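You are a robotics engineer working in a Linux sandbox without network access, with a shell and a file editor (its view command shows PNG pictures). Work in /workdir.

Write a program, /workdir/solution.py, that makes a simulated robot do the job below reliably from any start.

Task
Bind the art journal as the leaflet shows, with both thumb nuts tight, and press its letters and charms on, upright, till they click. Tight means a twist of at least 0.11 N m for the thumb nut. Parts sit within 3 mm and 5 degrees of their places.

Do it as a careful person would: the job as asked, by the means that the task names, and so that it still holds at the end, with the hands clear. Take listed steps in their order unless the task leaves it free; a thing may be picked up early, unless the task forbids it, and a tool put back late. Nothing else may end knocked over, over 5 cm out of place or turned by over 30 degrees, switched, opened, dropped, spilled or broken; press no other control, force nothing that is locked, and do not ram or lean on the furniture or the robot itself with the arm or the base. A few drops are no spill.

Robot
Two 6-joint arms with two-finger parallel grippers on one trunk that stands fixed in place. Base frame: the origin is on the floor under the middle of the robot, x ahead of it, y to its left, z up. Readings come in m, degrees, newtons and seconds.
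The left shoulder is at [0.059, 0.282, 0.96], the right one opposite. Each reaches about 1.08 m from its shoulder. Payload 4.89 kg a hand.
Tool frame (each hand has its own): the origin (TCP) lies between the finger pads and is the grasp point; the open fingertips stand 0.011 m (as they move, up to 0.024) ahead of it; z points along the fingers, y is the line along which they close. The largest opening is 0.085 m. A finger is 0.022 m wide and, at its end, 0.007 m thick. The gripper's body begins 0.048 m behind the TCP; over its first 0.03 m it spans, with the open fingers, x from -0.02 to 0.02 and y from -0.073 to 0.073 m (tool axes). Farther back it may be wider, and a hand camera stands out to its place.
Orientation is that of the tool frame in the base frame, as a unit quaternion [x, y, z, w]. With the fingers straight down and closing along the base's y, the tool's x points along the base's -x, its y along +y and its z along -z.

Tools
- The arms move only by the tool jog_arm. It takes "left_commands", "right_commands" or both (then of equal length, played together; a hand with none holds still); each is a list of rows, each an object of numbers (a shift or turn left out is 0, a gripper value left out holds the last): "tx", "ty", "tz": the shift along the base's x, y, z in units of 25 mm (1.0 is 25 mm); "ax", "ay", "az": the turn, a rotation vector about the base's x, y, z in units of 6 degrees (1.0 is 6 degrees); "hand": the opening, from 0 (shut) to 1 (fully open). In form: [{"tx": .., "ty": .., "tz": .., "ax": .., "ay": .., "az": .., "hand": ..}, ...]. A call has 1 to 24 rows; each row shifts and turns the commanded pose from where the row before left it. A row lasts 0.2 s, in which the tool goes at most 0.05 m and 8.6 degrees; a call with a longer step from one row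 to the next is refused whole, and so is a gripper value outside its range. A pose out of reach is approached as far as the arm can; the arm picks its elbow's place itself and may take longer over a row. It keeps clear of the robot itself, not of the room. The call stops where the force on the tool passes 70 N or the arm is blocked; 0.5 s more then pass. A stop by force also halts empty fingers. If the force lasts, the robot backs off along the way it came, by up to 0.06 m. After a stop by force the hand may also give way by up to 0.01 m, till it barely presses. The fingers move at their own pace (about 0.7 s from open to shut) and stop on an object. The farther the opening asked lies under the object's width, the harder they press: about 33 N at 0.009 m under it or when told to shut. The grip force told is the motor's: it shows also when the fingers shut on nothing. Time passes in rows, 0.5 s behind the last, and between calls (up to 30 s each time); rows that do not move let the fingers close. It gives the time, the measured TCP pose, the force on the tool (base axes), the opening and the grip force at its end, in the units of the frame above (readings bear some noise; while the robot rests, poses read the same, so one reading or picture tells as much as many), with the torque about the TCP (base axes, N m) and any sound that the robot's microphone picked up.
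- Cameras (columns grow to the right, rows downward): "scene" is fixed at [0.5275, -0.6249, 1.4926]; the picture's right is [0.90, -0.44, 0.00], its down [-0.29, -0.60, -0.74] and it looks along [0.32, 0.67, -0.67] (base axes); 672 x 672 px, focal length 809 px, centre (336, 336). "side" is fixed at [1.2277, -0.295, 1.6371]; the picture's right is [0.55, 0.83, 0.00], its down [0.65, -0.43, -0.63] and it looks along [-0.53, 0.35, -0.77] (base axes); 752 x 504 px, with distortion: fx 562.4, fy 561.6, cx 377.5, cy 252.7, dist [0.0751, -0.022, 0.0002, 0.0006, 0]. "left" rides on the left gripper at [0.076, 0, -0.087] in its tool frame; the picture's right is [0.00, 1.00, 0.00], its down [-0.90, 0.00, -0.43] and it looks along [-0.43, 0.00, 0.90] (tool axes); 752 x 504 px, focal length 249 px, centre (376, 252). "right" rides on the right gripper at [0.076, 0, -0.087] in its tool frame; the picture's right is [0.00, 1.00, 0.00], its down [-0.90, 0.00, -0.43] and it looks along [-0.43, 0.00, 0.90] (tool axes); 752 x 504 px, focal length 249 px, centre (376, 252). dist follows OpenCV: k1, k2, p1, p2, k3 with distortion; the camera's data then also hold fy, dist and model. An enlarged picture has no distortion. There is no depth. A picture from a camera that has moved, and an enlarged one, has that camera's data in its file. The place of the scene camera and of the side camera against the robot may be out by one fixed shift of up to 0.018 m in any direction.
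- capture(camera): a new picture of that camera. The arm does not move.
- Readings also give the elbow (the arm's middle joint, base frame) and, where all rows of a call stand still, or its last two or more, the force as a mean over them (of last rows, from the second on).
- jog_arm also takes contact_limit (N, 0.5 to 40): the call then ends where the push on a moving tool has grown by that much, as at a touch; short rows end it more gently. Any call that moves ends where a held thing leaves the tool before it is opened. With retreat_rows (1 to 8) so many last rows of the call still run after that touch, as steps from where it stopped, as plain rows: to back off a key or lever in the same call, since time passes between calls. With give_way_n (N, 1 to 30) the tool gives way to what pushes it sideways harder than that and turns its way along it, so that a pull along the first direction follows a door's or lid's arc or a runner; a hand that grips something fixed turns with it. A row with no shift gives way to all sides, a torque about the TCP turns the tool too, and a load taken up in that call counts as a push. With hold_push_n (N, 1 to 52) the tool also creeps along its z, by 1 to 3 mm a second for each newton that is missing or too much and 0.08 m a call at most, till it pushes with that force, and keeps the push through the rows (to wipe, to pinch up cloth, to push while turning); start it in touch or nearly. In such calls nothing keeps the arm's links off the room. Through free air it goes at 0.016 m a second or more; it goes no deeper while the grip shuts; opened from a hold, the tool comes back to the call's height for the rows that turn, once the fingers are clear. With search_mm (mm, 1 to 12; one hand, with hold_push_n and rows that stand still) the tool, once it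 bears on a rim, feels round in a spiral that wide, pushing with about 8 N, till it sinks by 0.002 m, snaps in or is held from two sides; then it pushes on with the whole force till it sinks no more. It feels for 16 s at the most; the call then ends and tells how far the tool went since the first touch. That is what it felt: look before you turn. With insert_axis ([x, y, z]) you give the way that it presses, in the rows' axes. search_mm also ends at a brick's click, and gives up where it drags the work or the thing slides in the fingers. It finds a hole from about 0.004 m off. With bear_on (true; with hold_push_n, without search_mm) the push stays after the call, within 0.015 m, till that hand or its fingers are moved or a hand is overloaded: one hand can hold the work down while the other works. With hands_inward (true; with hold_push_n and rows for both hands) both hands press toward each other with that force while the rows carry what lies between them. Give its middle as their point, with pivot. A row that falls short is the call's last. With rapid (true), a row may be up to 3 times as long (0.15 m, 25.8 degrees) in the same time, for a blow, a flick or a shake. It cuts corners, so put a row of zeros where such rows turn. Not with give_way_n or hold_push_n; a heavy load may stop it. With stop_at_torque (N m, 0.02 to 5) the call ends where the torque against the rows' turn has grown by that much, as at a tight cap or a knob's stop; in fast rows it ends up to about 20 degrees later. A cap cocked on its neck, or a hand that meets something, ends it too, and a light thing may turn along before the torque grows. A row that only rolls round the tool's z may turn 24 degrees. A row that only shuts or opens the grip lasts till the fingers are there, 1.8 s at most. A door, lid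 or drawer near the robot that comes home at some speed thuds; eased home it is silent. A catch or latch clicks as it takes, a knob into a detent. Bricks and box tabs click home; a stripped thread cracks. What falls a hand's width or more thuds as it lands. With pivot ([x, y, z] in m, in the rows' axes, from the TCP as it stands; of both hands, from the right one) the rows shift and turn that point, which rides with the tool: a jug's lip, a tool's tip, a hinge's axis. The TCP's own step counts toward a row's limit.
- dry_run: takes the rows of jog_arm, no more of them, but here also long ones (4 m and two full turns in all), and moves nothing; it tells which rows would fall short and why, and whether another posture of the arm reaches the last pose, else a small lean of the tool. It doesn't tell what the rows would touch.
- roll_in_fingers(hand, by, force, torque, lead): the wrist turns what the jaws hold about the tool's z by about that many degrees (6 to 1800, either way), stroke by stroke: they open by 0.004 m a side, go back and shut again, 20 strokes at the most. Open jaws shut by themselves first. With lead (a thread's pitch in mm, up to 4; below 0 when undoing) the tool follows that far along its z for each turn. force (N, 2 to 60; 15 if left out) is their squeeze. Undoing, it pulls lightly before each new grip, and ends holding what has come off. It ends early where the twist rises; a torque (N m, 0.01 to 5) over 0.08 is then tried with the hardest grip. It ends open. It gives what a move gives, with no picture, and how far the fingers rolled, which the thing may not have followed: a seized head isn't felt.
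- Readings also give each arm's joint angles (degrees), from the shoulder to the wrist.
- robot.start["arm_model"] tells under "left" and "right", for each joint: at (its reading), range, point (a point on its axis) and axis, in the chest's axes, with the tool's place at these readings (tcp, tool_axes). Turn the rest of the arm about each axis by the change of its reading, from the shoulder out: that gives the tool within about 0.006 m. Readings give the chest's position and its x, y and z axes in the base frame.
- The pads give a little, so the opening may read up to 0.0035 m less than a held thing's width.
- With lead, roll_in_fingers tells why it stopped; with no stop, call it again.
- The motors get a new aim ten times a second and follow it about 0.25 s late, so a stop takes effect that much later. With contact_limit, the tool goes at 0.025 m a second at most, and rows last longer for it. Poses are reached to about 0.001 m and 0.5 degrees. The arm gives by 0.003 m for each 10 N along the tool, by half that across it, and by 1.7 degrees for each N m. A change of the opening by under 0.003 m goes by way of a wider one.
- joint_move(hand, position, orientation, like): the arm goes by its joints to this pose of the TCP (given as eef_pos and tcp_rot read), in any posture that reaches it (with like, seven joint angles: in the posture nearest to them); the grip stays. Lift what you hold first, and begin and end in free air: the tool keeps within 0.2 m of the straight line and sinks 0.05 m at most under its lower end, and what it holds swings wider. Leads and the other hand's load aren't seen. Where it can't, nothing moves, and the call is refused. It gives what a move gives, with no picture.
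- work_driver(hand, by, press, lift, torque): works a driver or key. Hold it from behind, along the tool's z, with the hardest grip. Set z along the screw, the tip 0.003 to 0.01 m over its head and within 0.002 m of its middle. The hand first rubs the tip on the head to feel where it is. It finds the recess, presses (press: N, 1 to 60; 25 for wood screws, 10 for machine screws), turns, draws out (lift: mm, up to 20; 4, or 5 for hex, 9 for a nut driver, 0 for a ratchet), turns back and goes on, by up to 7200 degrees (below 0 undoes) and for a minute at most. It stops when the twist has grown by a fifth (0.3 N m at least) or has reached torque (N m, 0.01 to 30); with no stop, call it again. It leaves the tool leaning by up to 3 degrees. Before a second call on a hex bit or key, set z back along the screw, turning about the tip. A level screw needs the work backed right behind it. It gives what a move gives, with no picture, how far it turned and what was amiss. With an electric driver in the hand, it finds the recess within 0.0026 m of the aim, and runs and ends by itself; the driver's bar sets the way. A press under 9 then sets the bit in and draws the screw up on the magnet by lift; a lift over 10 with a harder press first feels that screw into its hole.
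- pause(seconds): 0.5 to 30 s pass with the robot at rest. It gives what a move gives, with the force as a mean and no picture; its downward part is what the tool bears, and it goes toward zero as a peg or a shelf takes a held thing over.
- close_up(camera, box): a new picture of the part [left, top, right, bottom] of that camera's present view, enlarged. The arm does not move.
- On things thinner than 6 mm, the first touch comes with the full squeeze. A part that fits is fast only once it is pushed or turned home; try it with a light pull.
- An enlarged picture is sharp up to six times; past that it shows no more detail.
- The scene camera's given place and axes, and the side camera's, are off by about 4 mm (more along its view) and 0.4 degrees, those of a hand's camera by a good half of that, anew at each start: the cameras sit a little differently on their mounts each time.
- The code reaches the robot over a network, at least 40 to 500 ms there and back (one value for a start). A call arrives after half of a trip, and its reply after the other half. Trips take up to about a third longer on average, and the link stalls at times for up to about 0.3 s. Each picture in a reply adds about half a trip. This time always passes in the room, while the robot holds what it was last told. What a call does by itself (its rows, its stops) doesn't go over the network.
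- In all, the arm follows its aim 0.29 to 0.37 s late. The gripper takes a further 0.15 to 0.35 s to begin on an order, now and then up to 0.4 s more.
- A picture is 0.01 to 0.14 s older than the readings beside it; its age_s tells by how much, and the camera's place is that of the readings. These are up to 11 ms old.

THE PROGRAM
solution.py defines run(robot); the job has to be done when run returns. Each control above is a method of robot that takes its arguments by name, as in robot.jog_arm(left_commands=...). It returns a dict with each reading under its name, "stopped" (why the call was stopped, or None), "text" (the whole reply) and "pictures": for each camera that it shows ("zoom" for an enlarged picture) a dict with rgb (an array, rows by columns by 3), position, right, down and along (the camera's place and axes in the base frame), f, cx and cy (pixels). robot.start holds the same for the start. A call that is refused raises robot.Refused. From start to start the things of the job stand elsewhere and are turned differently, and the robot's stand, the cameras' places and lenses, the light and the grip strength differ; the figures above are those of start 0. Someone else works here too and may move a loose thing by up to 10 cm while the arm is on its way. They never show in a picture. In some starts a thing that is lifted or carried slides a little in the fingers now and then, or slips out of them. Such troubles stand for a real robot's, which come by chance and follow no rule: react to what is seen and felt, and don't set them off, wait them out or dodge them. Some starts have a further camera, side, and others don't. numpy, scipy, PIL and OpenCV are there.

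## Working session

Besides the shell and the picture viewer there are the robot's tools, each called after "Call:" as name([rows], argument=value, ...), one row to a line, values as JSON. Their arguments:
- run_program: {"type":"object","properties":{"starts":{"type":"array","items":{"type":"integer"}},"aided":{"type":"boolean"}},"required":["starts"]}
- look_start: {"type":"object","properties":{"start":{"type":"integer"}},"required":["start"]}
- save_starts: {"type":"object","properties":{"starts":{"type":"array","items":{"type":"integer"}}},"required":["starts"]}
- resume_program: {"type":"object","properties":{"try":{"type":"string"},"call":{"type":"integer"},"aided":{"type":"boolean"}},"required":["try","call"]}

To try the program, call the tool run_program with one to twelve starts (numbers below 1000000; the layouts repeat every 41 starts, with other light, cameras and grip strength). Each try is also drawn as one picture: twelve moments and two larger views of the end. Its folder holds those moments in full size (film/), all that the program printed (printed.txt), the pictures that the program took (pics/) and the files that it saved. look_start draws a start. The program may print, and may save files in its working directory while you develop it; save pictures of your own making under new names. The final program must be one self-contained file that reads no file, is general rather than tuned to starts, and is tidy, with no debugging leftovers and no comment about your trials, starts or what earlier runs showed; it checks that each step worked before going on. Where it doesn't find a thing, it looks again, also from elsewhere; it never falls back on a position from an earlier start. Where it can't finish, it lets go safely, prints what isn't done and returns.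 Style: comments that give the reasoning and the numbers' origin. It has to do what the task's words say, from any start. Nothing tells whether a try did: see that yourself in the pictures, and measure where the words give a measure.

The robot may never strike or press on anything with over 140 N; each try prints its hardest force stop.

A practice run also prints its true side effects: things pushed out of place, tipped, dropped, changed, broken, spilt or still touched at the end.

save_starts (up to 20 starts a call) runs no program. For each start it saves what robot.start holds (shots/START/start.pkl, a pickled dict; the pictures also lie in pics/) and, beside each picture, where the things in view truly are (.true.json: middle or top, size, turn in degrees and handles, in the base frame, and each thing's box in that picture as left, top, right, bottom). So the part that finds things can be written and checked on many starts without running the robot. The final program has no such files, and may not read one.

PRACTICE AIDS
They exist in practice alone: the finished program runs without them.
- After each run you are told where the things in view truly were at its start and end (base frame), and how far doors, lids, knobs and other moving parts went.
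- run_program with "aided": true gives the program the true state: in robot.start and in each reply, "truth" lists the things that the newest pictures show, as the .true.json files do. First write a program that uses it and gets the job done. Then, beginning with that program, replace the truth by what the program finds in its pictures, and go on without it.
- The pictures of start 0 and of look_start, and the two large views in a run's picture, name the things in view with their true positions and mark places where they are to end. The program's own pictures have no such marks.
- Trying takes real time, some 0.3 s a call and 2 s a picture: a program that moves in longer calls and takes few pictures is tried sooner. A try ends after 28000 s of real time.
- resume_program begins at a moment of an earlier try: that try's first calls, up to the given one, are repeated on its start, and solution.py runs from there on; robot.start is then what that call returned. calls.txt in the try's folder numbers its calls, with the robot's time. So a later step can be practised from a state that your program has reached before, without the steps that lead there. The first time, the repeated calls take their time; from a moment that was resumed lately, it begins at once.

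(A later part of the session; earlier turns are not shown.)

```bash
cd /workdir && cat src/35_shapes.py src/40_bench.py src/45_kinds.py
```

```text
# ======================================================================
# Solids: what hides things and what the hand must keep clear of
# ======================================================================

class Box:
    """A box; if oval, only the upright cylinder that fits into it is solid."""

    def __init__(self, pose, size, name="", oval=False):
        self.pose, self.half, self.name, self.oval = pose, np.asarray(size, float) / 2, name, oval

    def distance(self, points):
        local = np.abs(self.pose.local(points)) + 1e-9
        over = local - self.half
        if self.oval:
            radius, share = (np.linalg.norm(local[..., :2] / scale, axis=-1) for scale in (1, self.half[:2]))
            over = np.stack([radius - radius / share, over[..., 2]], axis=-1)
        return np.linalg.norm(np.maximum(over, 0), axis=-1) + np.minimum(over.max(-1), 0)

    def met_at(self, eye, ways):
        """How far along each way from the eye the box is met, as a multiple
        of that way; infinite where it is missed."""
        start, ways = self.pose.local(eye), np.asarray(ways) @ self.pose.R
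        ways = np.where(np.abs(ways) < 1e-9, 1e-9, ways)
        half = self.half - 0.2 * MM
        a, b = (-half - start) / ways, (half - start) / ways
        enter, leave = np.minimum(a, b).max(-1), np.maximum(a, b).min(-1)
        return np.where((enter < leave) & (leave > 0), enter, np.inf)

    def hides(self, eye, points, short=0.7 * MM):
        """Whether the line of sight meets the box before it nears the point."""
        return self.met_at(eye, points - eye) < 1 - short / np.linalg.norm(points - eye, axis=-1)


@functools.lru_cache(maxsize=None)
def hand_spheres(opening_mm):
    """The hand as spheres (x, y, z, radius) in the tool frame, measured in
    pictures that the other hand took of it."""
    half, tip = opening_mm / 2, fingertip(opening_mm * MM) / MM
    bend = 0.8 * (1 - opening_mm / 85)
    knuckle = (30.6 + 31.5 * math.cos(bend) + 3.8 * math.sin(bend),
               -83 + 31.5 * math.sin(bend) - 3.8 * math.cos(bend))
    joint = (half + 25.6, tip - 50)
    links = [  # from (y, z), to (y, z), half width in x, radius
        ((half + 3.5, tip - 3.5), (half + 3.5, tip - 35), 11, 3.5),      # pad
        ((half + 0.5, tip - 0.5), (half + 6.5, tip - 0.5), 11, 0.5),     # its end
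        ((half + 9.5, tip - 10), (half + 9.5, tip - 38), 9, 4),          # its back
        ((half + 8, tip - 44), joint, 13.5, 6),
        ((half + 8, tip - 44), (12.7, -77), 19.5, 6),
        (joint, knuckle, 13.5, 7)]
    spheres = []
    for start, end, width, radius in links:
        gap = max(1.3 * radius, 3)
        for y, z in np.linspace(start, end, math.ceil(math.dist(start, end) / gap) + 1):
            for x in np.linspace(radius - width, width - radius, math.ceil(2 * (width - radius) / gap) + 1):
                spheres += [(x, y, z, radius), (x, -y, z, radius)]
    spheres += [(0, y, -68, 20) for y in (-18, 0, 18)]                   # palm
    spheres += [(0, 0, z, 43) for z in range(-112, -300, -25)]           # body, wrist
    spheres += [(-47, 0, -97, 22), (-47, 0, -120, 22)]                   # connector
    spheres += [(86, 0, -99, 22), (58, 0, -113, 12)]                     # camera
    return np.array(spheres) * MM


def clearance(spheres, poses, solids):
    """The least gap, up to 0.03 m, between the spheres, taken at each pose,
    and the solids."""
    centres = np.array([pose(spheres[:, :3]) for pose in poses])
    middles = centres.mean(0)
    spread = np.linalg.norm(centres - middles, axis=-1).max(0) + spheres[:, 3]
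    gaps = np.full(len(poses), 0.03)
    for solid in solids:
        near = solid.distance(middles) < spread + 0.03
        if near.any():
            gaps = np.minimum(gaps, (solid.distance(centres[:, near]) - spheres[near, 3]).min(-1))
    return gaps


def hands_met_at(view, ways):
    """As Box.met_at, for the hands that stood in the view."""
    nearest = np.full(np.shape(ways)[:-1], np.inf)
    lengths = np.linalg.norm(ways, axis=-1)
    for tool, opening in view.hands:
        spheres = hand_spheres(round(opening / MM))
        centres, radii = tool(spheres[:, :3]) - view.pose.p, spheres[:, 3] + 0.7 * MM
        keep = np.linalg.norm(centres, axis=1) > radii + 25 * MM      # not the camera itself
        along = (ways / lengths[..., None]).astype(np.float32) @ centres[keep].T.astype(np.float32)
        inside = (radii ** 2 - (centres ** 2).sum(1))[keep].astype(np.float32) + along ** 2
        met = np.where((inside > 0) & (along > 0), along - np.sqrt(np.abs(inside)), np.inf)
        nearest = np.minimum(nearest, met.min(-1) / lengths)
    return nearest


def in_sight(view, points, solids=()):
    seen = view.holds(view.project(points), 3) & (hands_met_at(view, points - view.pose.p) > 1)
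    for solid in solids:
        seen &= ~solid.hides(view.pose.p, points)
    return seen


# ======================================================================
# Fitting a known shape to the edges in pictures
# ======================================================================

def rectangle(x, y):
    return np.array([(x, y), (-x, y), (-x, -y), (x, -y)]) / 2


def ellipse(x, y, count=40):
    angles = np.arange(count) * 2 * math.pi / count
    return np.c_[x * np.cos(angles), y * np.sin(angles)] / 2


class Edges:
    """Points on a shape's edges. Each has its edge's direction, the normals
    of the two faces that meet there, and whether the edge shows as a crease
    or only as the outline. All lengths are given in mm."""

    def __init__(self):
        self.table = np.zeros((0, 13))

    def add(self, rows):
        self.table = np.vstack([self.table, np.reshape(rows, (-1, 13))])

    def line(self, start, end, face_a, face_b, crease, spacing):
        start, end = np.array(start, float), np.array(end, float)
        count = max(1, round(np.linalg.norm(end - start) / spacing))
        self.add([np.r_[(start + part * (end - start)) * MM, unit(end - start), face_a, face_b, crease]
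                  for part in (np.arange(count) + 0.5) / count])

    def prism(self, outline, low, high, spacing, creases=True):
        corners = len(outline)
        sides = [np.append(unit((outline[(k + 1) % corners] - outline[k])[::-1] * (1, -1)), 0)
                 for k in range(corners)]
        for k, side in enumerate(sides):
            a, b = outline[k], outline[(k + 1) % corners]
            self.line((*a, high), (*b, high), EZ, side, creases, spacing)
            self.line((*a, low), (*b, low), -EZ, side, creases, spacing)
            self.line((*a, low), (*a, high), sides[k - 1], side, creases and corners == 4, spacing)
        return self

    def rim(self, outline, z, face=EZ, spacing=np.inf):
        """A closed line that is drawn on, or cut into, a face."""
        for a, b in zip(outline, np.roll(outline, -1, axis=0)):
            self.line((*a, z), (*b, z), face, face, True, spacing)
        return self

    def facing(self, eye):
        """The points and directions that show from an eye in the shape's frame."""
        sight = unit(eye - self.table[:, :3])
        a, b = ((sight * self.table[:, k:k + 3]).sum(1) for k in (6, 9))
        shows = ((a > 0) != (b > 0)) | ((np.minimum(a, b) > 0.2) & (self.table[:, 12] > 0))
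        return self.table[shows, :3], self.table[shows, 3:6]


def edge_evidence(view, points, directions, reach):
    """Looks across each projected edge, as far as reach (m), for the sharpest
    change of colour. Gives the pixels, the normals, pixels per metre, how far
    off (m) the change lies and how plain it is, from 0 to 1."""
    pixels = view.project(points)
    tangent = unit(view.project(points + directions * 0.1 * MM) - pixels)
    normal = tangent[:, ::-1] * (1, -1)
    scale = view.f / view.pose.local(points)[:, 2]
    span = max(2.0, reach * np.median(scale))
    stride = max(0.5, span / 14)
    steps = np.arange(-math.ceil(span / stride) - 2, math.ceil(span / stride) + 3) * stride
    line = pixels[:, None] + normal[:, None] * steps[:, None]
    ahead, behind = (sample(view.smooth, line + side * tangent[:, None] * max(1.0, stride)).astype(np.float32)
                     for side in (1, -1))
    profile = (ahead + behind) / 2
    # Contrast counts relative to the brightness, and a change along the edge
    # tells of some other line that merely crosses this one.
    level = 40 + profile.mean((1, 2))[:, None]
    across = np.linalg.norm(profile[:, 2:] - profile[:, :-2], axis=2) / level / min(1.0, 2 * stride)
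    sideways = np.linalg.norm(ahead - behind, axis=2)[:, 1:-1] / level
    strength = np.maximum(across - 0.5 * sideways, 0)
    inner = strength[:, 1:-1]
    peaks = (inner >= strength[:, :-2]) & (inner >= strength[:, 2:])
    best = np.argmax(np.sqrt(inner) * peaks * np.exp(-0.7 * (steps[2:-2] / span) ** 2), axis=1)
    row = np.arange(len(points))
    before, peak, after = (across[row, best + k] for k in range(3))
    shift = np.clip(0.5 * (after - before) / np.maximum(2 * peak - before - after, 1e-6), -1, 1)
    plain = np.clip((inner[row, best] - 0.025) / 0.075, 0, 1) * peaks[row, best]
    return pixels, normal, scale, (steps[2:-2][best] + shift * stride) / scale, plain


class Fit:
    """A shape's pose, the share of its visible edges that the pictures bear
    out, and how many edge points showed."""

    def __init__(self, pose, support=0.0, count=0):
        self.pose, self.support, self.count = pose, support, count


def fit_edges(edges, pose, views, reaches=(3, 2, 1.2, 0.7), leeway=None, solids=(), frame=Pose()):
    """Moves the shape till its edges lie on those in the views; the solids
    may hide some of it. Leeway says how far (mm and degrees) it may be from
    the given pose, along and about the axes of a frame that rides on it."""
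    start = pose
    leeway = np.array((10, 10, 10, 20, 20, 20) if leeway is None else leeway, float)
    in_frame = np.block([[frame.R.T, frame.R.T @ np.cross(np.eye(3), frame.p).T], [np.zeros((3, 3)), frame.R.T]])
    prior = in_frame.T @ np.diag(np.r_[leeway[:3] * MM, np.radians(leeway[3:])] ** -2) @ in_frame
    for reach in np.array(reaches) * MM:
        slopes, offsets, plain, grain = [], [], [], []
        for view in views:
            local, directions = edges.facing(pose.local(view.pose.p))
            seen = in_sight(view, pose(local), solids)
            if seen.sum() < 5:
                continue
            local, points = local[seen], pose(local[seen])
            pixels, normal, scale, offset, clear = edge_evidence(view, points, directions[seen] @ pose.R.T, reach)
            # The way, in the shape's axes, in which a point moves across its edge.
            slant = -((pixels - view.centre) / view.f * normal).sum(1)
            way = np.c_[normal, slant] @ view.pose.R.T @ pose.R
            slopes.append(np.c_[way, np.cross(local, way)])
            offsets.append(offset)
            plain.append(clear)
            grain.append(1 / scale)
        if not slopes:
            return Fit(pose)
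        slopes, offsets, plain, grain = map(np.concatenate, (slopes, offsets, plain, grain))
        drift, step = pose.offset_from(start), np.zeros(6)
        # Neighbouring points share their errors, so each counts for little.
        noise = 0.3 * MM + grain
        for width in reach * np.array([0.7, 0.5, 0.35, 0.25]):
            weight = plain / (1 + ((offsets - slopes @ step) / np.maximum(width, 0.5 * grain)) ** 2) ** 2 / noise ** 2
            normal_matrix = slopes.T @ (slopes * weight[:, None]) + prior
            step = np.linalg.solve(normal_matrix, slopes.T @ (weight * offsets) - prior @ drift)
        pose = pose.nudged(step)
    near = np.abs(offsets - slopes @ step) < 0.2 * MM + 0.7 * grain
    return Fit(pose, float(np.mean(plain * near)), len(plain))


def plan_view(view, frame, x_range, y_range, pixel):
    """The picture redrawn on the frame's x-y plane (rows along x, columns
    along y), and the point that each new pixel shows."""
    xs, ys = (np.arange(low, high, pixel) for low, high in (x_range, y_range))
    points = frame(np.stack([*np.meshgrid(xs, ys, indexing="ij"), np.zeros((len(xs), len(ys)))], axis=-1))
    pixels = view.project(points)
    image = sample(view.rgb, pixels)
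    image[~view.holds(pixels)] = 0
    return image, points
# ======================================================================
# The bench: the mat with its jig, rack and rails, and the leaflet
# ======================================================================
# All sizes are in mm, measured in calibrated pictures. The bench frame has
# its origin on the mat under the journal's middle; x points to the journal's
# head and y to its spine.

PAGE_SIZE = np.array([150, 108])
POSTS = np.array([(-40, 44), (40, 44)])
POST_TIP = 83.5
BACK_COVER_TOP = 34.0
TABLE_TOP = -9.0
TABLE_FRONT = -126.0
MAT_SIZE = np.array([208, 820])
SLOTS = -159.0 - 45 * np.arange(6)
LEAFLET_FOOT, LEAFLET_LEAN = 114.5, 16.0

JIG_EDGES = Edges().prism(rectangle(*PAGE_SIZE), 30, BACK_COVER_TOP, 4, creases=False)
JIG_EDGES.prism(rectangle(160, 118), 0, 30, 6, creases=False)
for post in POSTS:
    JIG_EDGES.prism(ellipse(5, 5, 16) + post, 38, 72, 1.5, creases=False)


class Bench:
    """Where the bench stands, and the solids that stand on it now."""

    def __init__(self, frame):
        self.frame = frame
        self.stack_top = BACK_COVER_TOP     # the face of the last sheet bound
        self.on_top = []                    # boxes of what lies on that face
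        self.loose = []                     # parts in known places, yet to be fitted
        self.fitted = []
        self.failed_grasps = []             # tool poses
        self.doubted = []                   # places where a hand did not see its part
        self.rack_unseen = True

    def at(self, x, y, z):
        return self.frame(np.array([x, y, z]) * MM)

    def place_of(self, point):
        return self.frame.local(point) / MM

    def box(self, x, y, z, name):
        """A box from its three ranges."""
        ranges = np.array([x, y, z], float) * MM
        return Box(self.frame @ Pose(ranges.mean(1)), ranges[:, 1] - ranges[:, 0], name)

    def ground(self):
        return [self.box((TABLE_FRONT, 600), (-450, 1000), (-45, TABLE_TOP), "table"),
                self.box(*np.outer(MAT_SIZE / 2, (-1, 1)), (-20, 0), "mat")]

    def jig(self):
        return [self.box((-80, 80), (-59, 59), (0, 30), "jig"),
                self.box((-75, 75), (-54, 54), (30, self.stack_top), "stack")] + [
            self.box((x - 2.5, x + 2.5), (y - 2.5, y + 2.5), (30, POST_TIP), "post") for x, y in POSTS] + self.on_top

    def fixtures(self):
        lean = turn(EY, LEAFLET_LEAN)
        leaflet = self.frame @ Pose(np.array([LEAFLET_FOOT, -35, TABLE_TOP]) * MM, lean) @ Pose([0.03, 0, 0.145])
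        solids = [Box(leaflet, [0.06, 0.425, 0.30], "leaflet")]
        solids += [self.box((-100, 100), (y - 4, y + 4), (0, 8), "rail") for y in (265, 385)]
        solids += [self.box((x - 4, x + 4), (92, 120), (0, 8), "rest") for x in (-60, 60)]
        solids += [self.box((-62, 62), (y - 7, y + 9), (0, 24), "slot") for y in SLOTS]
        if self.rack_unseen:
            solids += [self.box((-75, 75), (y - 3, y + 6), (0, 108), "sheet") for y in SLOTS]
        return solids + self.jig()

    def solids(self, *without):
        return self.ground() + self.fixtures() + [box for part in self.loose if part not in without for box in part.boxes()]

    def lying(self, kind):
        return [part for part in self.loose if part.kind is kind]

    def missing(self, kind):
        """How many parts of the kind are in no known place."""
        return kind.count - sum(part.kind is kind for part in self.loose + self.fitted)

    def level(self, x, y, z, yaw=0):
        """A level pose at this place."""
        return Pose(self.at(x, y, z), self.frame.R @ turn(EZ, yaw))

    def spots(self):
        """Points at which a part's middle may be: just over some surface."""
        ranges = np.arange(TABLE_FRONT, 170, 5), np.arange(-450, 600, 5), np.arange(-6, 96, 6)
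        spots = self.frame(np.stack(np.meshgrid(*ranges), -1).reshape(-1, 3) * MM)
        gaps = {solid: solid.distance(spots) for solid in self.ground() + self.fixtures()}
        bearing = [gaps[solid] for solid in gaps if solid.name in ("table", "mat", "stack")]
        return spots[(np.min(list(gaps.values()), axis=0) > MM) & (np.min(bearing, axis=0) < 22 * MM)]


def spot_jig(view):
    """Finds the black back cover in its light wooden frame. Gives the bench
    frame, to within a centimetre or two, or None."""
    pixel = 2.5
    # Patches (x, y, length, width) that must be dark, and that must be light.
    dark = [(x, y, 40, 30) for x in (-48, 0, 48) for y in (-32, 0)] + [(0, 32, 130, 30)]
    light = [(x, y, 5, 50) for x in (-78, 78) for y in (-25, 25)]
    light += [(x, y, 70, 5) for x in (-35, 35) for y in (-57, 57)]
    shown = np.stack(np.meshgrid(*(np.arange(0, n, 4) for n in view.rgb.shape[1::-1])), axis=-1)
    fingers = np.isfinite(hands_met_at(view, view.rays(shown))).astype(np.uint8)
    fingers = cv2.dilate(cv2.resize(fingers, view.rgb.shape[1::-1]), np.ones((25, 25)))
    best = (0.15, None)
    for height, yaw in itertools.product(np.arange(0.72, view.pose.p[2] - 0.22, 0.02), range(-24, 25, 6)):
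        plane = Pose([view.pose.p[0] + 0.3, view.pose.p[1], height], turn(EZ, yaw))
        image, points = plan_view(view, plane, (-0.3, 0.35), (-0.4, 0.4), pixel * MM)
        pixels = view.project(points)
        level = np.log(image[..., 0].astype(np.float32) + 20)
        level[~view.holds(pixels) | (sample(fingers, pixels) > 0)] = np.log(np.median(view.rgb) + 20)

        def means(image, patches):
            blurred = {size: cv2.blur(image, (round(size[1] / pixel), round(size[0] / pixel)))
                       for size in {patch[2:] for patch in patches}}
            return [np.roll(blurred[patch[2:]], (-round(patch[0] / pixel), -round(patch[1] / pixel)), (0, 1))
                    for patch in patches]

        match = np.min(means(cv2.dilate(level, None), light), axis=0) - np.max(means(level, dark), axis=0)
        spot = np.unravel_index(np.argmax(match), match.shape)
        if match[spot] > best[0]:
            best = match[spot], Pose(points[spot] - EZ * BACK_COVER_TOP * MM, plane.R)
    return best[1]


def fit_jig(frame, views):
    """The bench frame, from the jig's outline and its posts."""
    leeway = (30, 30, 30, 0.01, 0.01, 10)
    frame = fit_edges(JIG_EDGES, frame, views, (16, 12, 8, 6, 4, 3), leeway).pose
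    # The block hides its own far edges; it is taken smaller to spare the near ones.
    core = Bench(frame).box((-77, 77), (-56, 56), (0, 27), "jig")
    return fit_edges(JIG_EDGES, frame, views, (2, 1.5, 1, 0.7, 0.7), leeway, [core])
# ======================================================================
# What the parts look like
# ======================================================================
# Sizes and prints (mm) are traced from calibrated pictures. Colours are as
# they show once a picture is balanced so that the mat has its own colour.

MAT, TABLE = (140, 145, 147), (185, 176, 170)
WHITE, CREAM, SKY = (224, 224, 224), (224, 211, 173), (203, 224, 235)
TAN, FUR, WALNUT, BRASS = (183, 144, 110), (173, 129, 85), (108, 84, 68), (175, 133, 52)
BLUE, RED, ROSE, GREEN, YELLOW = (72, 100, 164), (173, 76, 76), (193, 72, 78), (85, 150, 95), (220, 185, 80)
USUAL_SIGHT = unit([0.3, 0.2, 1])


def disc(x, y, length, width=None):
    return ellipse(length, width or length, 16) + (x, y)


def within(outline, point):
    return cv2.pointPolygonTest(np.float32(outline), tuple(map(float, point)), False) > 0


class Kind:
    """A sort of part: a flat prism with a print on its face. Its frame lies
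    in its middle, with z out of the face and x to the head of the print. A
    part without a print is the same either way up and either way round."""

    def __init__(self, name, outline, height, body, face=None, prints=(), holes=(), count=1, lined=True):
        self.name, self.count, self.outline = name, count, outline
        self.size = np.r_[np.ptp(outline, axis=0), height] * MM
        self.oval = len(outline) > 4
        self.round = self.oval and abs(self.size[0] - self.size[1]) < MM
        self.plain, self.long = not prints, self.size[0] > 0.06
        self.relief = []      # boxes, in its frame, of what stands on its face
        spacing = 3 if self.long else 1.5
        self.edges = Edges().prism(outline, -height / 2, height / 2, spacing)
        for shape, side in itertools.product(holes, (1, -1)):
            self.edges.rim(shape, side * height / 2, side * EZ)
        for shape, ink in prints if lined else ():
            lines = Edges().rim(shape, height / 2, EZ, spacing).table
            # Shapes of one colour that overlap have no line between them.
            kin = [other for other, same in prints if same == ink and other is not shape]
            self.edges.add([line for line in lines if not any(within(other, line[:2] / MM) for other in kin)])
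        self.edge_share = len(self.edges.facing(USUAL_SIGHT)[0]) / len(self.edges.table)
        # Probes: points on the surface, with their normals, the area that
        # each stands for and the colour that belongs there.
        probes, area = [], cv2.contourArea(np.float32(outline))
        for side, number in ((1, 80 if prints else 30), (-1, 30)):
            pitch = math.sqrt(area / number)
            grid = (np.linspace(-0.5, 0.5, 2 * max(2, round(n / pitch)) + 1)[1::2] * n for n in self.size[:2] / MM)
            points = [point for point in itertools.product(*grid) if within(outline, point)]
            for point in points:
                inks = [ink for shape, ink in prints if within(shape, point)]
                colour = body if side < 0 else inks[-1] if inks else face or body
                amid = side > 0 and lined and bool(prints) and within(0.75 * outline, point)
                if colour and not any(within(shape, point) for shape in holes):
                    probes.append(((*point, side * height / 2), side * EZ, area / len(points), (colour, amid)))
        ring = np.vstack([outline, outline[:1]])
        along = np.r_[0, np.cumsum(np.linalg.norm(np.diff(ring, axis=0), axis=1))]
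        for at in (np.arange(20) + 0.5) * along[-1] / 20:
            a, b = ring[np.searchsorted(along, at) - 1:][:2]
            point = [np.interp(at, along, ring[:, k]) for k in (0, 1)]
            probes.append(((*point, 0), (*unit(b - a)[::-1] * (1, -1), 0), along[-1] / 20 * height, (body, False)))
        points, self.normals, self.areas, colours = zip(*probes)
        self.probes, self.normals, self.areas = np.array(points) * MM, np.array(self.normals), np.array(self.areas)
        self.area = np.maximum(self.normals @ USUAL_SIGHT, 0) @ self.areas
        self.palette = sorted(set(colours))
        self.inks = np.array([self.palette.index(colour) for colour in colours])
        # Its skin: points all over it, closest where fingers meet its sides.
        rim = np.c_[[np.interp(np.arange(0, along[-1], 2.0), along, ring[:, k]) for k in (0, 1)]].T
        self.skin = np.vstack([np.c_[np.vstack([rim, outline]), np.full(len(rim) + len(outline), z)] * MM
                               for z in np.linspace(-height / 2, height / 2, 5)] + [self.probes])
        # Its core: a ring of points 1.5 mm inside it, where no other thing can be.
        self.core = np.c_[rim * (1 - 3 * MM / self.size[:2]), np.zeros(len(rim))] * MM

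    def turnings(self):
        """Orientations to begin a search from: on each face, at many yaws."""
        if self.long:
            return np.array([turn(EZ, yaw) @ turn(EX, roll) for roll in (0, 45, 90, -45) for yaw in range(0, 180, 6)])
        faces = [turn(EX, 0), turn(EX, 90)]
        if not self.plain:
            faces += [turn(EX, -90), turn(EY, 90), turn(EY, -90), turn(EX, 180)]
        return np.array([turn(EZ, yaw) @ face for face in faces for yaw in range(0, 180 if self.plain else 360, 15)])

    def lookalikes(self, pose):
        """Poses in which the part has much the same outline."""
        if not self.plain:
            step = 30 if self.round else 90 if max(self.size) < 0.03 else 180
            return [pose @ Pose(R=turn(EX, flip) @ turn(EZ, yaw)) for flip in (0, 180) for yaw in range(0, 360, step)]
        poses = [Pose(pose.p, least_turn(pose.R[:, 2], EZ * np.sign(pose.R[2, 2])) @ pose.R)]
        poses += [pose @ Pose(R=turn(axis, degrees)) for degrees in (0, -30, 30, 90) for axis in (EX, EY)[:1 + self.round]]
        return poses + [pose @ Pose(EX * shift * MM) for shift in range(-80, 81, 4) if self.long]


class Sheet(Kind):
    """A page or the front cover, with holes along its spine. What it bears on
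    its face is given as boxes (x, y, length, width), all 4 mm high."""

    def __init__(self, name, colour, height, paper, relief, overlap):
        super().__init__(name, rectangle(*PAGE_SIZE), height, colour, prints=[(paper, None)],
                         holes=[disc(*post, 6.5) for post in POSTS], lined=False)
        for x, y, *size in relief:
            self.edges.prism(rectangle(*size) + (x, y), height / 2, height / 2 + 4, 4, creases=False)
            self.relief.append(Box(Pose(np.array([x, y, height / 2 + 2]) * MM), np.r_[size, 4] * MM, name))
        self.edge_share = len(self.edges.facing(USUAL_SIGHT)[0]) / len(self.edges.table)
        self.overlap = overlap * MM     # how far the fingers reach onto it

    def turnings(self):
        return np.array([turn(EZ, yaw) @ turn(EX, roll) for yaw in range(-30, 31, 10) for roll in range(0, 360, 15)])

    def lookalikes(self, pose):
        return [pose @ Pose(R=turn(EX, flip) @ turn(EZ, yaw)) for flip in (0, 180) for yaw in (0, 180)]


def bands(*rows):
    """Book spines, each with its label."""
    return [(rectangle(*size) + (x, (left + right) / 2), ink) for x, left, right, colour in rows
            for size, ink in (((3.5, left - right), colour), ((1.3, 10), WHITE))]


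def heart_print():
    t = np.linspace(0, 2 * math.pi, 28, endpoint=False)
    up = 13 * np.cos(t) - 5 * np.cos(2 * t) - 2 * np.cos(3 * t) - np.cos(4 * t)
    return np.c_[up + 2.7, 16 * np.sin(t) ** 3] * 0.475


D_PRINT = [(np.array([(6.9, 6.5), (5.8, 5), (-5.6, 5), (-7, 6.6), (-7.1, -0.9), (-6.2, -3.7), (-4.6, -5.3), (-2.2, -6.2),
                      (0, -6.4), (3, -6.1), (5, -4.9), (6.2, -3.4), (6.9, -1)]), WHITE),
           (np.array([(5.8, 2), (5.7, 0), (5.1, -1.5), (3.5, -2.6), (0, -3.2), (-2.9, -3), (-4.6, -2.4), (-5.8, -0.9),
                      (-5.9, 2)]), BLUE)]
A_PRINT = [(np.array([(7.2, 1.5), (-5.4, 5.8), (-7, 6.7), (-7, 3.1), (-5.5, 4.4), (-2.4, 3.3), (-2.4, -1), (-5.6, -1.9),
                      (-7, -0.9), (-7, -6.3), (-5.2, -5.2), (7.2, -1.3)]), WHITE),
           (np.array([(4.2, 1.1), (-0.8, -0.5), (-0.8, 2.8)]), RED)]
BEAR_PRINT = [(disc(*blob), FUR) for blob in [(8.8, 0, 14, 15.5), (-5.5, 0, 19, 15)] + [
    (x, side * y, size) for x, y, size in ((14.5, 6, 5.4), (-2.4, 8.3, 6.5), (-13.3, 6.2, 7.6)) for side in (1, -1)]]
POST_HOLES = [disc(x, 0, 6.5) for x, _ in POSTS]

STRIP = Kind("spacer strip", rectangle(150, 18), 4.4, TAN, holes=POST_HOLES, count=5)
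BAR = Kind("spine bar", rectangle(150, 18), 7, WALNUT, holes=POST_HOLES)
NUT = Kind("thumb nut", ellipse(16.2, 16.2, 32), 12, BRASS, holes=[disc(0, 0, 5.6)], count=2)
LETTER_D = Kind("letter D", rectangle(22, 20), 10, BLUE, prints=D_PRINT, count=2)
LETTER_A = Kind("letter A", rectangle(22, 20), 10, RED, prints=A_PRINT)
BOOKS = Kind("books charm", rectangle(20, 26), 10, TAN, CREAM,
             bands((5.6, 7, -8.3, ROSE), (1.85, 8.7, -8, BLUE), (-2.05, 7.3, -10, YELLOW), (-5.85, 9.4, -10.4, GREEN)))
HEART = Kind("heart charm", ellipse(22, 22, 32), 10, WHITE, prints=[(heart_print(), ROSE)])
BEAR = Kind("bear charm", ellipse(50, 40, 48), 10, TAN, SKY, BEAR_PRINT)

# The cover's studs, in the order in which the leaflet fills them.
ORNAMENTS = [(LETTER_D, -50, 10), (LETTER_A, -50, -12), (LETTER_D, -50, -34), (BOOKS, 54, -31), (HEART, 54, 8), (BEAR, 4, -12)]
# The pages in the leaflet's order. The fingers reach well onto a page's
# picture panel, but stay short of the cover's studs.
PAGES = [Sheet(f"{name} page", colour, 2, rectangle(124, 78) + (0, -7), [(0, -7, 124, 78)], 27) for name, colour in (
    ("pink", (228, 165, 175)), ("yellow", (230, 200, 105)), ("green", (150, 195, 140)),
    ("blue", (130, 175, 218)), ("purple", (185, 155, 215)))]
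COVER = Sheet("front cover", (70, 68, 74), 4, rectangle(142, 82) + (0, -9), [(x, y, 8, 8) for _, x, y in ORNAMENTS], 16)
# The cover's black outline hardly shows, but its white paper does.
COVER.edges.rim(rectangle(142, 82) + (0, -9), 2, spacing=3)
SHEETS = PAGES + [COVER]
# Those with colours of their own come first, as what is found hides the rest.
SMALL_KINDS = [LETTER_D, LETTER_A, HEART, BAR, STRIP, BEAR, BOOKS, NUT]
```

```bash
cd /workdir && cat src/48_finder.py src/50_motion.py src/55_survey.py
```

```text
# ======================================================================
# Finding parts in pictures
# ======================================================================

SHADES = 48     # steps to which each colour channel is rounded


def shade_index(rgb):
    """One number for each colour; the steps are finer in the dark."""
    steps = np.minimum(np.sqrt(rgb / 300) * SHADES, SHADES - 1).astype(np.int32)
    return (steps[..., 0] * SHADES + steps[..., 1]) * SHADES + steps[..., 2]


@functools.lru_cache(maxsize=None)
def likeness(colour):
    """For each shade index: how well (0 to 1) it could be this colour, lit
    more or less strongly."""
    def hue_and_level(rgb):
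        red, green, blue = np.log(rgb + 12).T
        return np.array([red - green, blue - green, green]).T

    levels = ((np.arange(SHADES) + 0.5) / SHADES) ** 2 * 300
    shades = np.stack(np.meshgrid(levels, levels, levels, indexing="ij"), -1).reshape(-1, 3)
    # Upright faces get some four tenths of the light that level ones do.
    lit = np.clip(shades.sum(1, keepdims=True) / sum(colour), 0.4, 1.1)
    off = hue_and_level(shades) - hue_and_level(lit * colour)
    vivid = np.linalg.norm(hue_and_level(np.array(colour))[:2])
    return np.exp(-0.5 * (((off[:, :2] / (0.06 + 0.17 * vivid)) ** 2).sum(1) + (off[:, 2] / 0.25) ** 2))


@functools.lru_cache(maxsize=None)
def ink_scores(kind):
    """For each of the kind's colours and each shade: how much it speaks for
    the part, rather than for the bare mat or table. The last shade is mute."""
    ground = np.maximum(likeness(MAT), likeness(TABLE))
    scores = {colour: np.r_[likeness(colour) - 0.4 * ground - 0.2, 0] for colour, _ in kind.palette}
    # Amid the print, any of its colours is half right: a pose that is a
    # little out must still beat one that shows the part's bare back.
    inks = [np.r_[likeness(colour) * 0.8 - 0.2, 0] for colour, amid in kind.palette if amid]
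    return np.array([(scores[colour] + np.max(inks, axis=0)) / 2 if amid else scores[colour]
                     for colour, amid in kind.palette], np.float32)


class Scan:
    """A view made ready for judging many poses at once: its colours, its
    edges, and how far off the things that are known stand at each pixel."""
    COARSE = 4      # pixels to a cell of the depth map

    def __init__(self, view, solids):
        self.view = view
        cells = np.stack(np.meshgrid(*(np.arange(n // self.COARSE) for n in view.rgb.shape[1::-1])), -1)
        pixels = (cells + 0.5) * self.COARSE - 0.5
        self.ways = np.dstack([(pixels - view.centre) / view.f, np.ones(pixels.shape[:2])]) @ view.pose.R.T
        depths = np.array([solid.met_at(view.pose.p, self.ways) for solid in solids] + [hands_met_at(view, self.ways)])
        nearest = np.array([solid.name for solid in solids] + ["hand"])[depths.argmin(0)]
        # What lies in a known thing's own surface is that thing, not a part.
        self.depth = depths.min(0) - np.where(np.isin(nearest, ("mat", "table", "hand")), 0, 4.5 * MM)
        nearest[np.isinf(self.depth)] = ""
        # Each picture has its own exposure and tint.
        ground, colour = ("mat", MAT) if (nearest == "mat").mean() > 0.2 * (nearest == "table").mean() else ("table", TABLE)
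        samples = sample(view.smooth, pixels[nearest == ground])
        gain = np.float32(colour / np.maximum(np.median(samples, axis=0), 1) if len(samples) > 50 else 1)
        self.shades = shade_index(view.smooth * gain)
        # The floor is wooden too, so its colours say nothing.
        self.shades[np.kron(nearest == "", np.ones((self.COARSE,) * 2, bool))] = SHADES ** 3
        # Thin edges, with their direction as a doubled angle, blurred by 1 mm.
        blur = max(1.0, MM * view.f / np.median(self.depth[np.isfinite(self.depth) & (nearest != "hand")]))
        image = cv2.GaussianBlur(np.log(view.rgb * gain + 30), (0, 0), max(0.7, 0.25 * blur))
        dx, dy = (cv2.Sobel(image, cv2.CV_32F, *order) * max(0.7, 0.25 * blur) for order in ((1, 0), (0, 1)))
        doubled = np.dstack([(dy * dy - dx * dx).sum(2), -2 * (dx * dy).sum(2)])
        strength = np.sqrt(np.linalg.norm(doubled, axis=2))
        thin = cv2.Canny(np.int16(dx * 300), np.int16(dy * 300), 25, 50, L2gradient=True) > 0
        self.edges = cv2.GaussianBlur(unit(doubled).astype(np.float32) * (thin * np.minimum(strength / 0.4, 1))[..., None],
                                      (0, 0), blur) * np.float32(2.5 * blur)

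    def cover(self, part):
        """Blanks out a part that has been found, so that it isn't found twice."""
        self.depth[np.isfinite(part.boxes()[0].met_at(self.view.pose.p, self.ways))] = 0

    def locate(self, local):
        """Pixels of points (..., 3, n) in camera axes, and whether they show."""
        depth = np.maximum(local[..., 2, :], MM)
        u, v = (local[..., k, :] / depth * self.view.f + np.float32(self.view.centre[k] + 0.5) for k in (0, 1))
        rows, columns = self.shades.shape
        shows = (u >= 0) & (u < columns) & (v >= 0) & (v < rows)
        u, v = np.clip(u, 0, columns - 1).astype(np.int32), np.clip(v, 0, rows - 1).astype(np.int32)
        return v, u, shows & (depth < self.depth[v // self.COARSE, u // self.COARSE] + 2.5 * MM)

    def judge(self, kind, places, axes, stride=1):
        """For each pose: how well the colours fit, how well the edges do,
        both summed over the share of the part that shows, and that share."""
        camera = self.view.pose
        turned = (camera.R.T @ axes).astype(np.float32)
        shifted = camera.local(places).astype(np.float32)[:, :, None]
        sight = unit(np.einsum("nji,nj->ni", axes, camera.p - places)).astype(np.float32)

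        def in_camera(vectors):
            return (turned.reshape(-1, 3) @ vectors.T.astype(np.float32)).reshape(len(places), 3, -1)

        v, u, shows = self.locate(in_camera(kind.probes[::stride]) + shifted)
        weight = np.maximum(sight @ (kind.normals * kind.areas[:, None])[::stride].T.astype(np.float32), 0)
        share = (weight * shows).sum(1) / weight.sum(1)
        colours = (weight * shows * ink_scores(kind)[kind.inks[::stride], self.shades[v, u]]).sum(1) * stride / kind.area

        table = kind.edges.table[::max(1, stride * len(kind.edges.table) // 130) | 1].astype(np.float32)
        local, way = in_camera(table[:, :3]) + shifted, in_camera(table[:, 3:6])
        v, u, shows = self.locate(local)
        a, b = sight @ table[:, 6:9].T, sight @ table[:, 9:12].T
        facing = ((a > 0) != (b > 0)) | ((np.minimum(a, b) > 0.2) & (table[:, 12] > 0))
        x, y = (way[:, k] - local[:, k] / local[:, 2] * way[:, 2] for k in (0, 1))
        found = self.edges[v, u]
        agree = (found[..., 0] * (x * x - y * y) + found[..., 1] * 2 * x * y) / (x * x + y * y + 1e-3)
        # A pose that explains more lines, such as a print's, counts for more.
        edges = ((np.clip(agree, 0, 1) - 0.2) * (facing & shows)).sum(1) / (kind.edge_share * len(table))
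        return np.array([colours, edges, share])


def merit(kind, scans, places, axes, stride=1):
    """How well each pose explains the scans, from 0 to about 1."""
    sums = np.hstack([sum(scan.judge(kind, places[k:k + 2000], axes[k:k + 2000], stride) for scan in scans)
                      for k in range(0, len(places), 2000)])
    # What shows but little cannot be sure.
    return (0.6 * sums[0] + 0.6 * sums[1]) / np.maximum(sums[2] + 0.15, 1.2)


def climb(kind, scans, poses, first_step, last_step, freedom=np.ones(6), frame=Pose()):
    """Improves the poses by ever smaller random steps (mm), and drops the
    worst on the way. Gives the rest, the best first. Freedom scales the steps
    along and about the axes of a frame that rides on the part."""
    random, tries = np.random.default_rng(0), 32
    places, axes = np.array([pose.p for pose in poses]), np.array([pose.R for pose in poses])
    scores = merit(kind, scans, places, axes)
    # A turn about each axis is sized by how far it moves the part's edges.
    levers = np.sqrt((kind.size ** 2).sum() - kind.size ** 2 @ frame.R ** 2) / 3
    for size in np.geomspace(first_step, last_step, 10) * MM:
        kept = np.argsort(-scores)[:min(24, max(4, round(0.85 * len(scores))))]
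        places, axes, scores = places[kept], axes[kept], scores[kept]
        steps = random.normal(size=(len(places) * tries, 6)) * size * freedom / np.r_[1, 1, 1, levers]
        steps *= random.random(steps.shape) < 0.6
        turns = Rotation.from_rotvec(steps[:, 3:] @ frame.R.T).as_matrix()
        shifts = steps[:, :3] @ frame.R.T + frame.p - turns @ frame.p
        old_axes = np.repeat(axes, tries, 0)
        new_places, new_axes = np.repeat(places, tries, 0) + (old_axes @ shifts[..., None])[..., 0], old_axes @ turns
        new = merit(kind, scans, new_places, new_axes)
        best = new.reshape(-1, tries).argmax(1) + tries * np.arange(len(places))
        better = new[best] > scores
        places[better], axes[better], scores[better] = new_places[best[better]], new_axes[best[better]], new[best[better]]
    return [Pose(places[k], axes[k]) for k in np.argsort(-scores)[:4]]


class Part:
    """A part and its pose. Support and merit say how well the pictures bore
    that pose out, rank how it compares with other poses in those pictures."""

    def __init__(self, kind, pose, support=1.0, merit=1.0, rank=0.0):
        self.kind, self.pose = kind, pose
        self.support, self.merit, self.rank = support, merit, rank

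    @property
    def sure(self):
        return self.support > 0.45 and self.merit > 0.2 and self.support + self.merit > 0.9

    def at(self, pose):
        return Part(self.kind, pose, self.support, self.merit)

    def surroundings(self, margin=0.02):
        """Points that a picture of it should take in."""
        signs = np.array(list(itertools.product((-1, 1), repeat=3)))
        return self.pose(signs * (self.kind.size / 2 + margin * np.array([1, 1, 0.3])))

    def spheres(self):
        """Its body as spheres (x, y, z, radius), for keeping it clear of things."""
        points = self.pose(np.vstack([self.kind.probes, self.kind.edges.table[::2, :3]]))
        return np.c_[points, np.zeros(len(points))]

    def boxes(self):
        return [Box(self.pose, self.kind.size, self.kind.name, self.kind.oval)] + [
            Box(self.pose @ box.pose, 2 * box.half, box.name) for box in self.kind.relief]

    def has_room(self, solids):
        """Whether it can be here without being in something else. A slot's
        box takes in the room for its sheet."""
        core = self.pose(self.kind.core)
        return all(solid.distance(core).min() > -0.6 * MM for solid in solids
                   if solid.name != "slot" or self.kind not in SHEETS)


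def measure(kind, pose, scans, solids, leeway=None, frame=Pose()):
    """The part with its pose refined on the edges."""
    fit = fit_edges(kind.edges, pose, [scan.view for scan in scans], (2, 1.3, 0.9, 0.7), leeway, solids, frame)
    value = merit(kind, scans, fit.pose.p[None], fit.pose.R[None])[0]
    lines = fit.count / (len(scans) * kind.edge_share * len(kind.edges.table))
    return Part(kind, fit.pose, fit.support, value, value + (fit.support - 0.35) * lines)


def settle(kind, scans, poses, solids):
    """The best part that can be made of some rough poses."""
    poses = climb(kind, scans, poses, 4, 1)[:2]
    # The outline alone fits in several ways; the print or the holes decide.
    poses = climb(kind, scans, [alike for pose in poses for alike in kind.lookalikes(pose)], 2, 0.4)
    part = max((measure(kind, pose, scans, solids) for pose in poses), key=lambda part: part.rank)
    if kind.plain and part.pose.tilt > 90:
        part.pose = part.pose @ Pose(R=turn(EX, 180))
    return levelled(part, scans, solids)


def levelled(part, scans, solids):
    """A slight tilt is hard to tell, and most parts lie level on something.
    Gives the part so laid, unless the pictures speak against it."""
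    kind = part.kind
    if part.pose.tilt < 12:
        pose = Pose(part.pose.p, turn(EZ, part.pose.yaw))
        above = pose(kind.skin * (0.9, 0.9, 0)) + 4 * MM * EZ
        sink = min(solid.met_at(above, -EZ).min() for solid in solids) - 4.2 * MM - kind.size[2] / 2
        for drop, free in ((sink, 0.01), (0, 5)):
            if -5 * MM < drop < 3.2 * MM:
                level = measure(kind, pose.shifted(-drop * EZ), scans, solids, (5, 5, free, 0.01, 0.01, 10))
                if level.support > part.support - 0.07:
                    return level
    return part


def showing(scans, points, share=0.3):
    """The scans in which that share of the points shows: the four sharpest."""
    points = np.reshape(points, (-1, 3))
    shares = [scan.locate(scan.view.pose.local(points).T)[2].mean() for scan in scans]
    return [scan for shown, scan in sorted(zip(shares, scans), key=lambda pair: np.linalg.norm(
        pair[1].view.pose.p - points.mean(0)) / (0.5 + pair[0])) if shown > share][:4]


def likely_places(kind, scans, spots):
    """The spots round which the pictures hold the kind's colours in about the
    right shares, the likeliest first."""
    facing = np.maximum(kind.normals @ USUAL_SIGHT, 0) * kind.areas
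    colours = sorted({colour for colour, _ in kind.palette})
    shares = np.bincount([colours.index(kind.palette[ink][0]) for ink in kind.inks], facing) / kind.area
    # Only colours that stand out from the ground say anything.
    marks = [np.r_[np.maximum(likeness(colour) - likeness(MAT), 0), 0].astype(np.float32) for colour in colours]
    telling = np.sqrt(shares) * [mark.max() ** 4 for mark in marks]
    total, seen = np.zeros(len(spots)), np.zeros(len(spots))
    for scan in scans:
        local = scan.view.pose.local(spots)
        v, u, shows = scan.locate(local.T)
        if shows.any():
            size = (max(1, round(0.4 * kind.size[:2].min() * scan.view.f / np.median(local[shows, 2]))),) * 2
            found = np.array([cv2.blur(mark[scan.shades[::2, ::2]], size)[v[shows] // 2, u[shows] // 2] for mark in marks])
            total[shows] += telling @ np.minimum(found / (0.7 * shares[:, None] + 1e-6), 1) / telling.sum()
            seen += shows
    likely = total / (seen + 0.5)
    order = np.argsort(-likely)
    return spots[order[likely[order] > 0.25]]


def best_starts(kind, scans, spots):
    """Rough poses near the best that the spots give: one for each orientation."""
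    turnings = kind.turnings()
    places, axes = np.repeat(spots, len(turnings), 0), np.tile(turnings, (len(spots), 1, 1))
    order = np.argsort(-merit(kind, scans, places, axes, stride=3))
    order = order[np.linalg.norm(places[order] - places[order[0]], axis=1) < max(12 * MM, kind.size[1] / 2)]
    return [Pose(places[k], axes[k]) for k in order[np.sort(np.unique(order % len(turnings), return_index=True)[1])][:20]]


def search(kind, scans, spots, solids, wanted, known):
    """Finds up to so many parts of the kind at the spots, besides those known."""
    found, misses = [], 0
    while len(found) < wanted and misses < 5:
        spots = likely_places(kind, scans, spots)
        if not len(spots):
            break
        # The likeliest spot is somewhere on the part; its middle is near.
        near = spots[np.linalg.norm(spots - spots[0], axis=1) < 0.55 * kind.size.max()]
        near = near[::max(1, len(near) // 120)] if kind.long else near[:40]
        starts = best_starts(kind, showing(scans, spots[0]), near)
        part = settle(kind, showing(scans, starts[0](kind.probes)) or scans[:4], starts, solids)
        if part.sure and part.has_room(solids + [other.boxes()[0] for other in known + found]):
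            found.append(part)
            for scan in scans:
                scan.cover(part)
        else:
            misses += 1
            spots = spots[np.min([np.linalg.norm(spots - bad, axis=1) for bad in (spots[0], starts[0].p)], axis=0)
                          > 0.1 * kind.size.max() + 10 * MM]
    return found

# ======================================================================
# Getting about
# ======================================================================

def path_between(arm, a, b, spacing=0.012):
    """The poses that Arm.move passes from a to b."""
    (lean0, yaw0), (lean1, yaw1) = arm.unwound(a), arm.unwound(b)
    swing = math.hypot(math.radians(yaw1 - yaw0), np.linalg.norm(lean1 - lean0))
    count = math.ceil((np.linalg.norm(b.p - a.p) + 0.1 * swing) / spacing) + 1
    return [Pose(a.p + part * (b.p - a.p),
                 cv2.Rodrigues(lean0 + part * (lean1 - lean0))[0] @ hand_axes(yaw0 + part * (yaw1 - yaw0)))
            for part in np.linspace(0, 1, count + 1)]


def route(arm, bench, goal, spheres):
    """Waypoints to the goal: straight if that is clear, else over the top."""
    start, solids = arm.pose, bench.solids() + arm.other.boxes()
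    ends = clearance(spheres, [start, goal], solids)
    wanted = min(0.015, ends.min() - 0.5 * MM)
    best = (-np.inf, None)
    for height in (None, 0.11, 0.14, 0.17, 0.21, 0.26):
        for back in (0, 0.03, 0.08) if height else (0,):
            ways = [[goal]]
            if height:
                over = [pose.shifted(EZ * max(0, bench.frame.p[2] + height - pose.p[2]) - back * bench.frame.R[:, 0])
                        for pose in (start, goal)]
                ways = [[over[0], goal], [over[1], goal], over + [goal]]
            for way in ways:
                poses = [p for a, b in zip([start] + way, way) for p in path_between(arm, a, b)]
                if min(arm.slack(pose) for pose in poses[2:] + [goal]) < 0.002:
                    continue
                # The margin grows with the distance from either end.
                away = np.min([[np.linalg.norm(p.p - end.p) for p in poses] for end in (start, goal)], axis=0)
                spare = (clearance(spheres, poses, solids) - np.minimum(0.015, wanted + 0.15 * away)).min()
                if spare >= 0:
                    return way
                best = max(best, (spare, way), key=lambda choice: choice[0])
    if best[0] + wanted < -1 * MM:
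        raise Mishap(f"the {arm.name} arm finds no clear way", goal.p)
    return best[1]


def travel(arm, bench, goal, opening=None, rest=1):
    """Goes to the pose by a clear way."""
    spheres = arm.spheres(arm.opening, arm.opening if opening is None else opening)
    there = np.all(np.abs(goal.offset_from(arm.pose)) < [1.5 * MM] * 3 + [0.02] * 3)
    if there and (opening is None or abs(opening - arm.opening) < MM):
        return
    if not arm.move(*route(arm, bench, goal, spheres), opening=opening, rest=rest):
        raise Mishap(f"the {arm.name} arm was stopped on its way", arm.pose.p)


def park(arm, bench):
    """Takes the arm out of the other one's way."""
    place = np.array([0.48, 0.45 * arm.side, bench.frame.p[2] + 0.27])
    if np.linalg.norm(arm.pose.p - place) > 0.03:
        travel(arm, bench, Pose(place, DOWN), rest=0)


def vantage(arm, bench, points, eye, yaws=range(-120, 121, 15)):
    """A tool pose from which the camera, at the eye or as near to it as the
    arm can get, sees the points past the open fingers."""
    solids, spheres = bench.solids() + arm.other.boxes(), hand_spheres(85)
    _, yaw_now = arm.unwound(arm.pose)
    home = unit((arm.shoulder - eye) * (1, 1, 0))
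    options = []
    for retreat, yaw, pitch in itertools.product(np.arange(0, 0.26, 0.025), yaws, range(-25, 51, 5)):
        axes = hand_axes(yaw, pitch)
        tool = Pose(eye + home * retreat - axes @ CAMERA.p, axes)
        x, y, z = (tool @ CAMERA).local(points).T
        # The picture reaches 45 degrees up and 56 aside; the fingers come in
        # 7 degrees under its middle.
        up, aside = np.degrees(np.arctan2(-y, z)), np.degrees(np.arctan2(np.abs(x), z))
        excess = max(0, up.max() - 43) + max(0, -7 - up.min()) + max(0, aside.max() - 53)
        options.append((5 * excess + 500 * retreat + 0.2 * abs(yaw - yaw_now) + 0.4 * abs(yaw)
                        + 0.4 * abs(pitch - 5) + 0.5 * aside.max(), tool))
    for _, tool in sorted(options, key=lambda option: option[0]):
        if arm.slack(tool) > 0.012 and clearance(spheres, [tool], solids)[0] > 0.02:
            return tool
    raise Mishap(f"the {arm.name} camera has no place to look from", points.mean(0))


def view_from(arm, bench, points, eye, **options):
    """Takes a picture of the points from near the eye."""
    travel(arm, bench, vantage(arm, bench, points, eye, **options), opening=FULL_OPENING)
    return arm.look(points)


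# ======================================================================
# Taking stock of the bench
# ======================================================================

def calibration_views(arm, bench):
    """Pictures of the leaflet's print and the jig. The turns between them
    show the mount's sideways error, the tilts its error along the view."""
    target, views = bench.at(70, 0, 45), []
    for yaw, pitch, distance in ((0, 10, 0.32), (-65, 5, 0.3), (-30, 45, 0.3), (-10, 20, 0.24), (45, 15, 0.3), (-15, -10, 0.3)):
        for extra in range(0, 40, 4):
            axes = hand_axes(yaw * arm.side, pitch + extra)
            eye = target - distance * axes @ unit([-0.45, 0, 0.89]) - extra * 1.5 * MM * bench.frame.R[:, 0]
            tool = Pose(eye - axes @ CAMERA.p, axes)
            if arm.slack(tool) > 0.015 and clearance(hand_spheres(85), [tool], bench.solids())[0] > 0.025:
                travel(arm, bench, tool, opening=FULL_OPENING)
                views.append(arm.look(ball(target, 0.48 * distance)))
                break
    return views


def find_bench(crew):
    """Finds the jig and measures it, to a millimetre or two for now. Gives
    the bench and the pictures of it."""
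    arm, other = crew.left, crew.right
    other.move(Pose([0.48, -0.45, max(other.pose.p[2], 1.1)], DOWN))
    for x, y, pitch in ((0.6, 0.08, 25), (0.6, 0.25, 30), (0.6, -0.05, 30), (0.7, 0.1, 15), (0.48, 0.1, 25)):
        arm.move(Pose([x, y, 1.13], hand_axes(0, pitch)), opening=FULL_OPENING, rest=1)
        frame = spot_jig(arm.look(ball(arm.pose([0.03, 0, 0.3]), 0.19)))
        if frame is None:
            continue
        views = calibration_views(arm, Bench(frame))
        if calibrate(views):
            fit = fit_jig(frame, views)
            if fit.support > 0.4:
                return Bench(fit.pose), views
    raise Trouble("the jig was not found")


def view_of_patch(arm, bench, x, y, eye, z=(0,), **options):
    """A picture of the part of the bench within these ranges."""
    points = np.array([bench.at(*corner) for corner in itertools.product(x, y, z)])
    return view_from(arm, bench, points, bench.at(*eye), **options)


def bench_views(crew, bench, aside=0):
    """Overlapping pictures of the bench left of the rack, by turns from the
    front and from above, and two that look in behind the jig."""
    park(crew.right, bench)
    views = [view_of_patch(crew.left, bench, (78, 125), (-75, 75), (70, y, 230)) for y in (150, -120)]
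    for x, y in ((-20, -100), (-120, 20), (0, 130), (-120, 240), (0, 350), (-120, 460)):
        views.append(view_of_patch(crew.left, bench, (-145, 170), (y + aside - 130, y + aside + 130),
                                   (x, y + aside, 290), yaws=range(-30, 31, 15)))
    return views


def rack_views(crew, bench):
    """Pictures of the sheets' faces and of their backs."""
    park(crew.left, bench)
    return [view_of_patch(crew.right, bench, (-110, 100), (-430, -120), (-190, y, 280), (0, 110), yaws=range(-30, 31, 15))
            for y in (-140, -400)]


def views_round(crew, bench, point, radius):
    """Pictures of a spot from three sides."""
    arm = crew.left if bench.place_of(point)[1] > -150 else crew.right
    park(arm.other, bench)
    return [view_from(arm, bench, ball(point, radius), point + bench.frame.R @ np.array(way) * (0.11 + radius))
            for way in ((-0.6, 0.35, 0.9), (0, 0.05, 1.1), (-0.3, -0.5, 0.95))]


def slot_pose(bench, y):
    """A sheet stands on its spine and faces the jig, leaning back a little."""
    return Pose(bench.at(0, y - 1.7, 54), bench.frame.R @ turn(EX, -91))


def read_rack(bench, views):
    """Tells by their colours which sheet stands in which slot."""
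    bench.rack_unseen = False
    standing = [Part(PAGES[0], slot_pose(bench, y)) for y in SLOTS]
    merits, measured = np.zeros((len(SLOTS), len(SHEETS))), {}
    for slot, here in enumerate(standing):
        solids = bench.solids() + [part.boxes()[0] for part in standing if part is not here]
        scans = [Scan(view, solids) for view in views]
        for number, kind in enumerate(SHEETS):
            merits[slot, number] = merit(kind, scans, here.pose.p[None], here.pose.R[None])[0]
        measured[slot] = scans, solids
    for slot, number in zip(*linear_sum_assignment(-merits)):
        bench.loose.append(measure(SHEETS[number], standing[slot].pose, *measured[slot], (3, 1, 2, 2, 1, 1)))


def take_stock(bench, views):
    """Brings the list of loose parts up to date with the pictures."""
    known = [part for part in bench.loose if part.kind in SMALL_KINDS]
    solids = bench.solids(*known)
    scans = [Scan(view, solids) for view in views]
    for part in sorted(known, key=lambda part: SMALL_KINDS.index(part.kind)):
        near = showing(scans, part.pose(part.kind.probes), share=0.75)
        if len(near) > 1:
            bench.loose.remove(part)
            part = levelled(measure(part.kind, part.pose, near, solids), near, solids)
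            if not (part.sure and part.support > 0.55):
                continue
            bench.loose.append(part)
        for scan in scans:
            scan.cover(part)
    spots = bench.spots()
    for kind in SMALL_KINDS:
        bench.loose += search(kind, scans, spots, solids, bench.missing(kind), bench.loose)


def survey(crew):
    """Calibrates both cameras and finds the bench and the parts on it."""
    bench, of_jig = find_bench(crew)
    of_bench = bench_views(crew, bench)
    park(crew.left, bench)
    of_jig += calibration_views(crew.right, bench)
    of_rack = rack_views(crew, bench)
    if not calibrate(of_jig + of_bench + of_rack):
        raise Trouble("the hand cameras could not be calibrated")
    bench.frame = fit_jig(bench.frame, of_jig + of_bench[:5]).pose
    read_rack(bench, of_rack)
    take_stock(bench, of_bench)
    if any(map(bench.missing, SMALL_KINDS)):
        take_stock(bench, bench_views(crew, bench, aside=60))
    return bench


def look_for(crew, bench, kind):
    """Searches the whole bench till a part of the kind is found."""
    for aside in (0, -50, 60, 120):
        if bench.lying(kind):
            return
        take_stock(bench, bench_views(crew, bench, aside))
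        if not bench.lying(kind):
            take_stock(bench, rack_views(crew, bench))
    if not bench.lying(kind):
        raise Trouble(f"no {kind.name} can be found")
```

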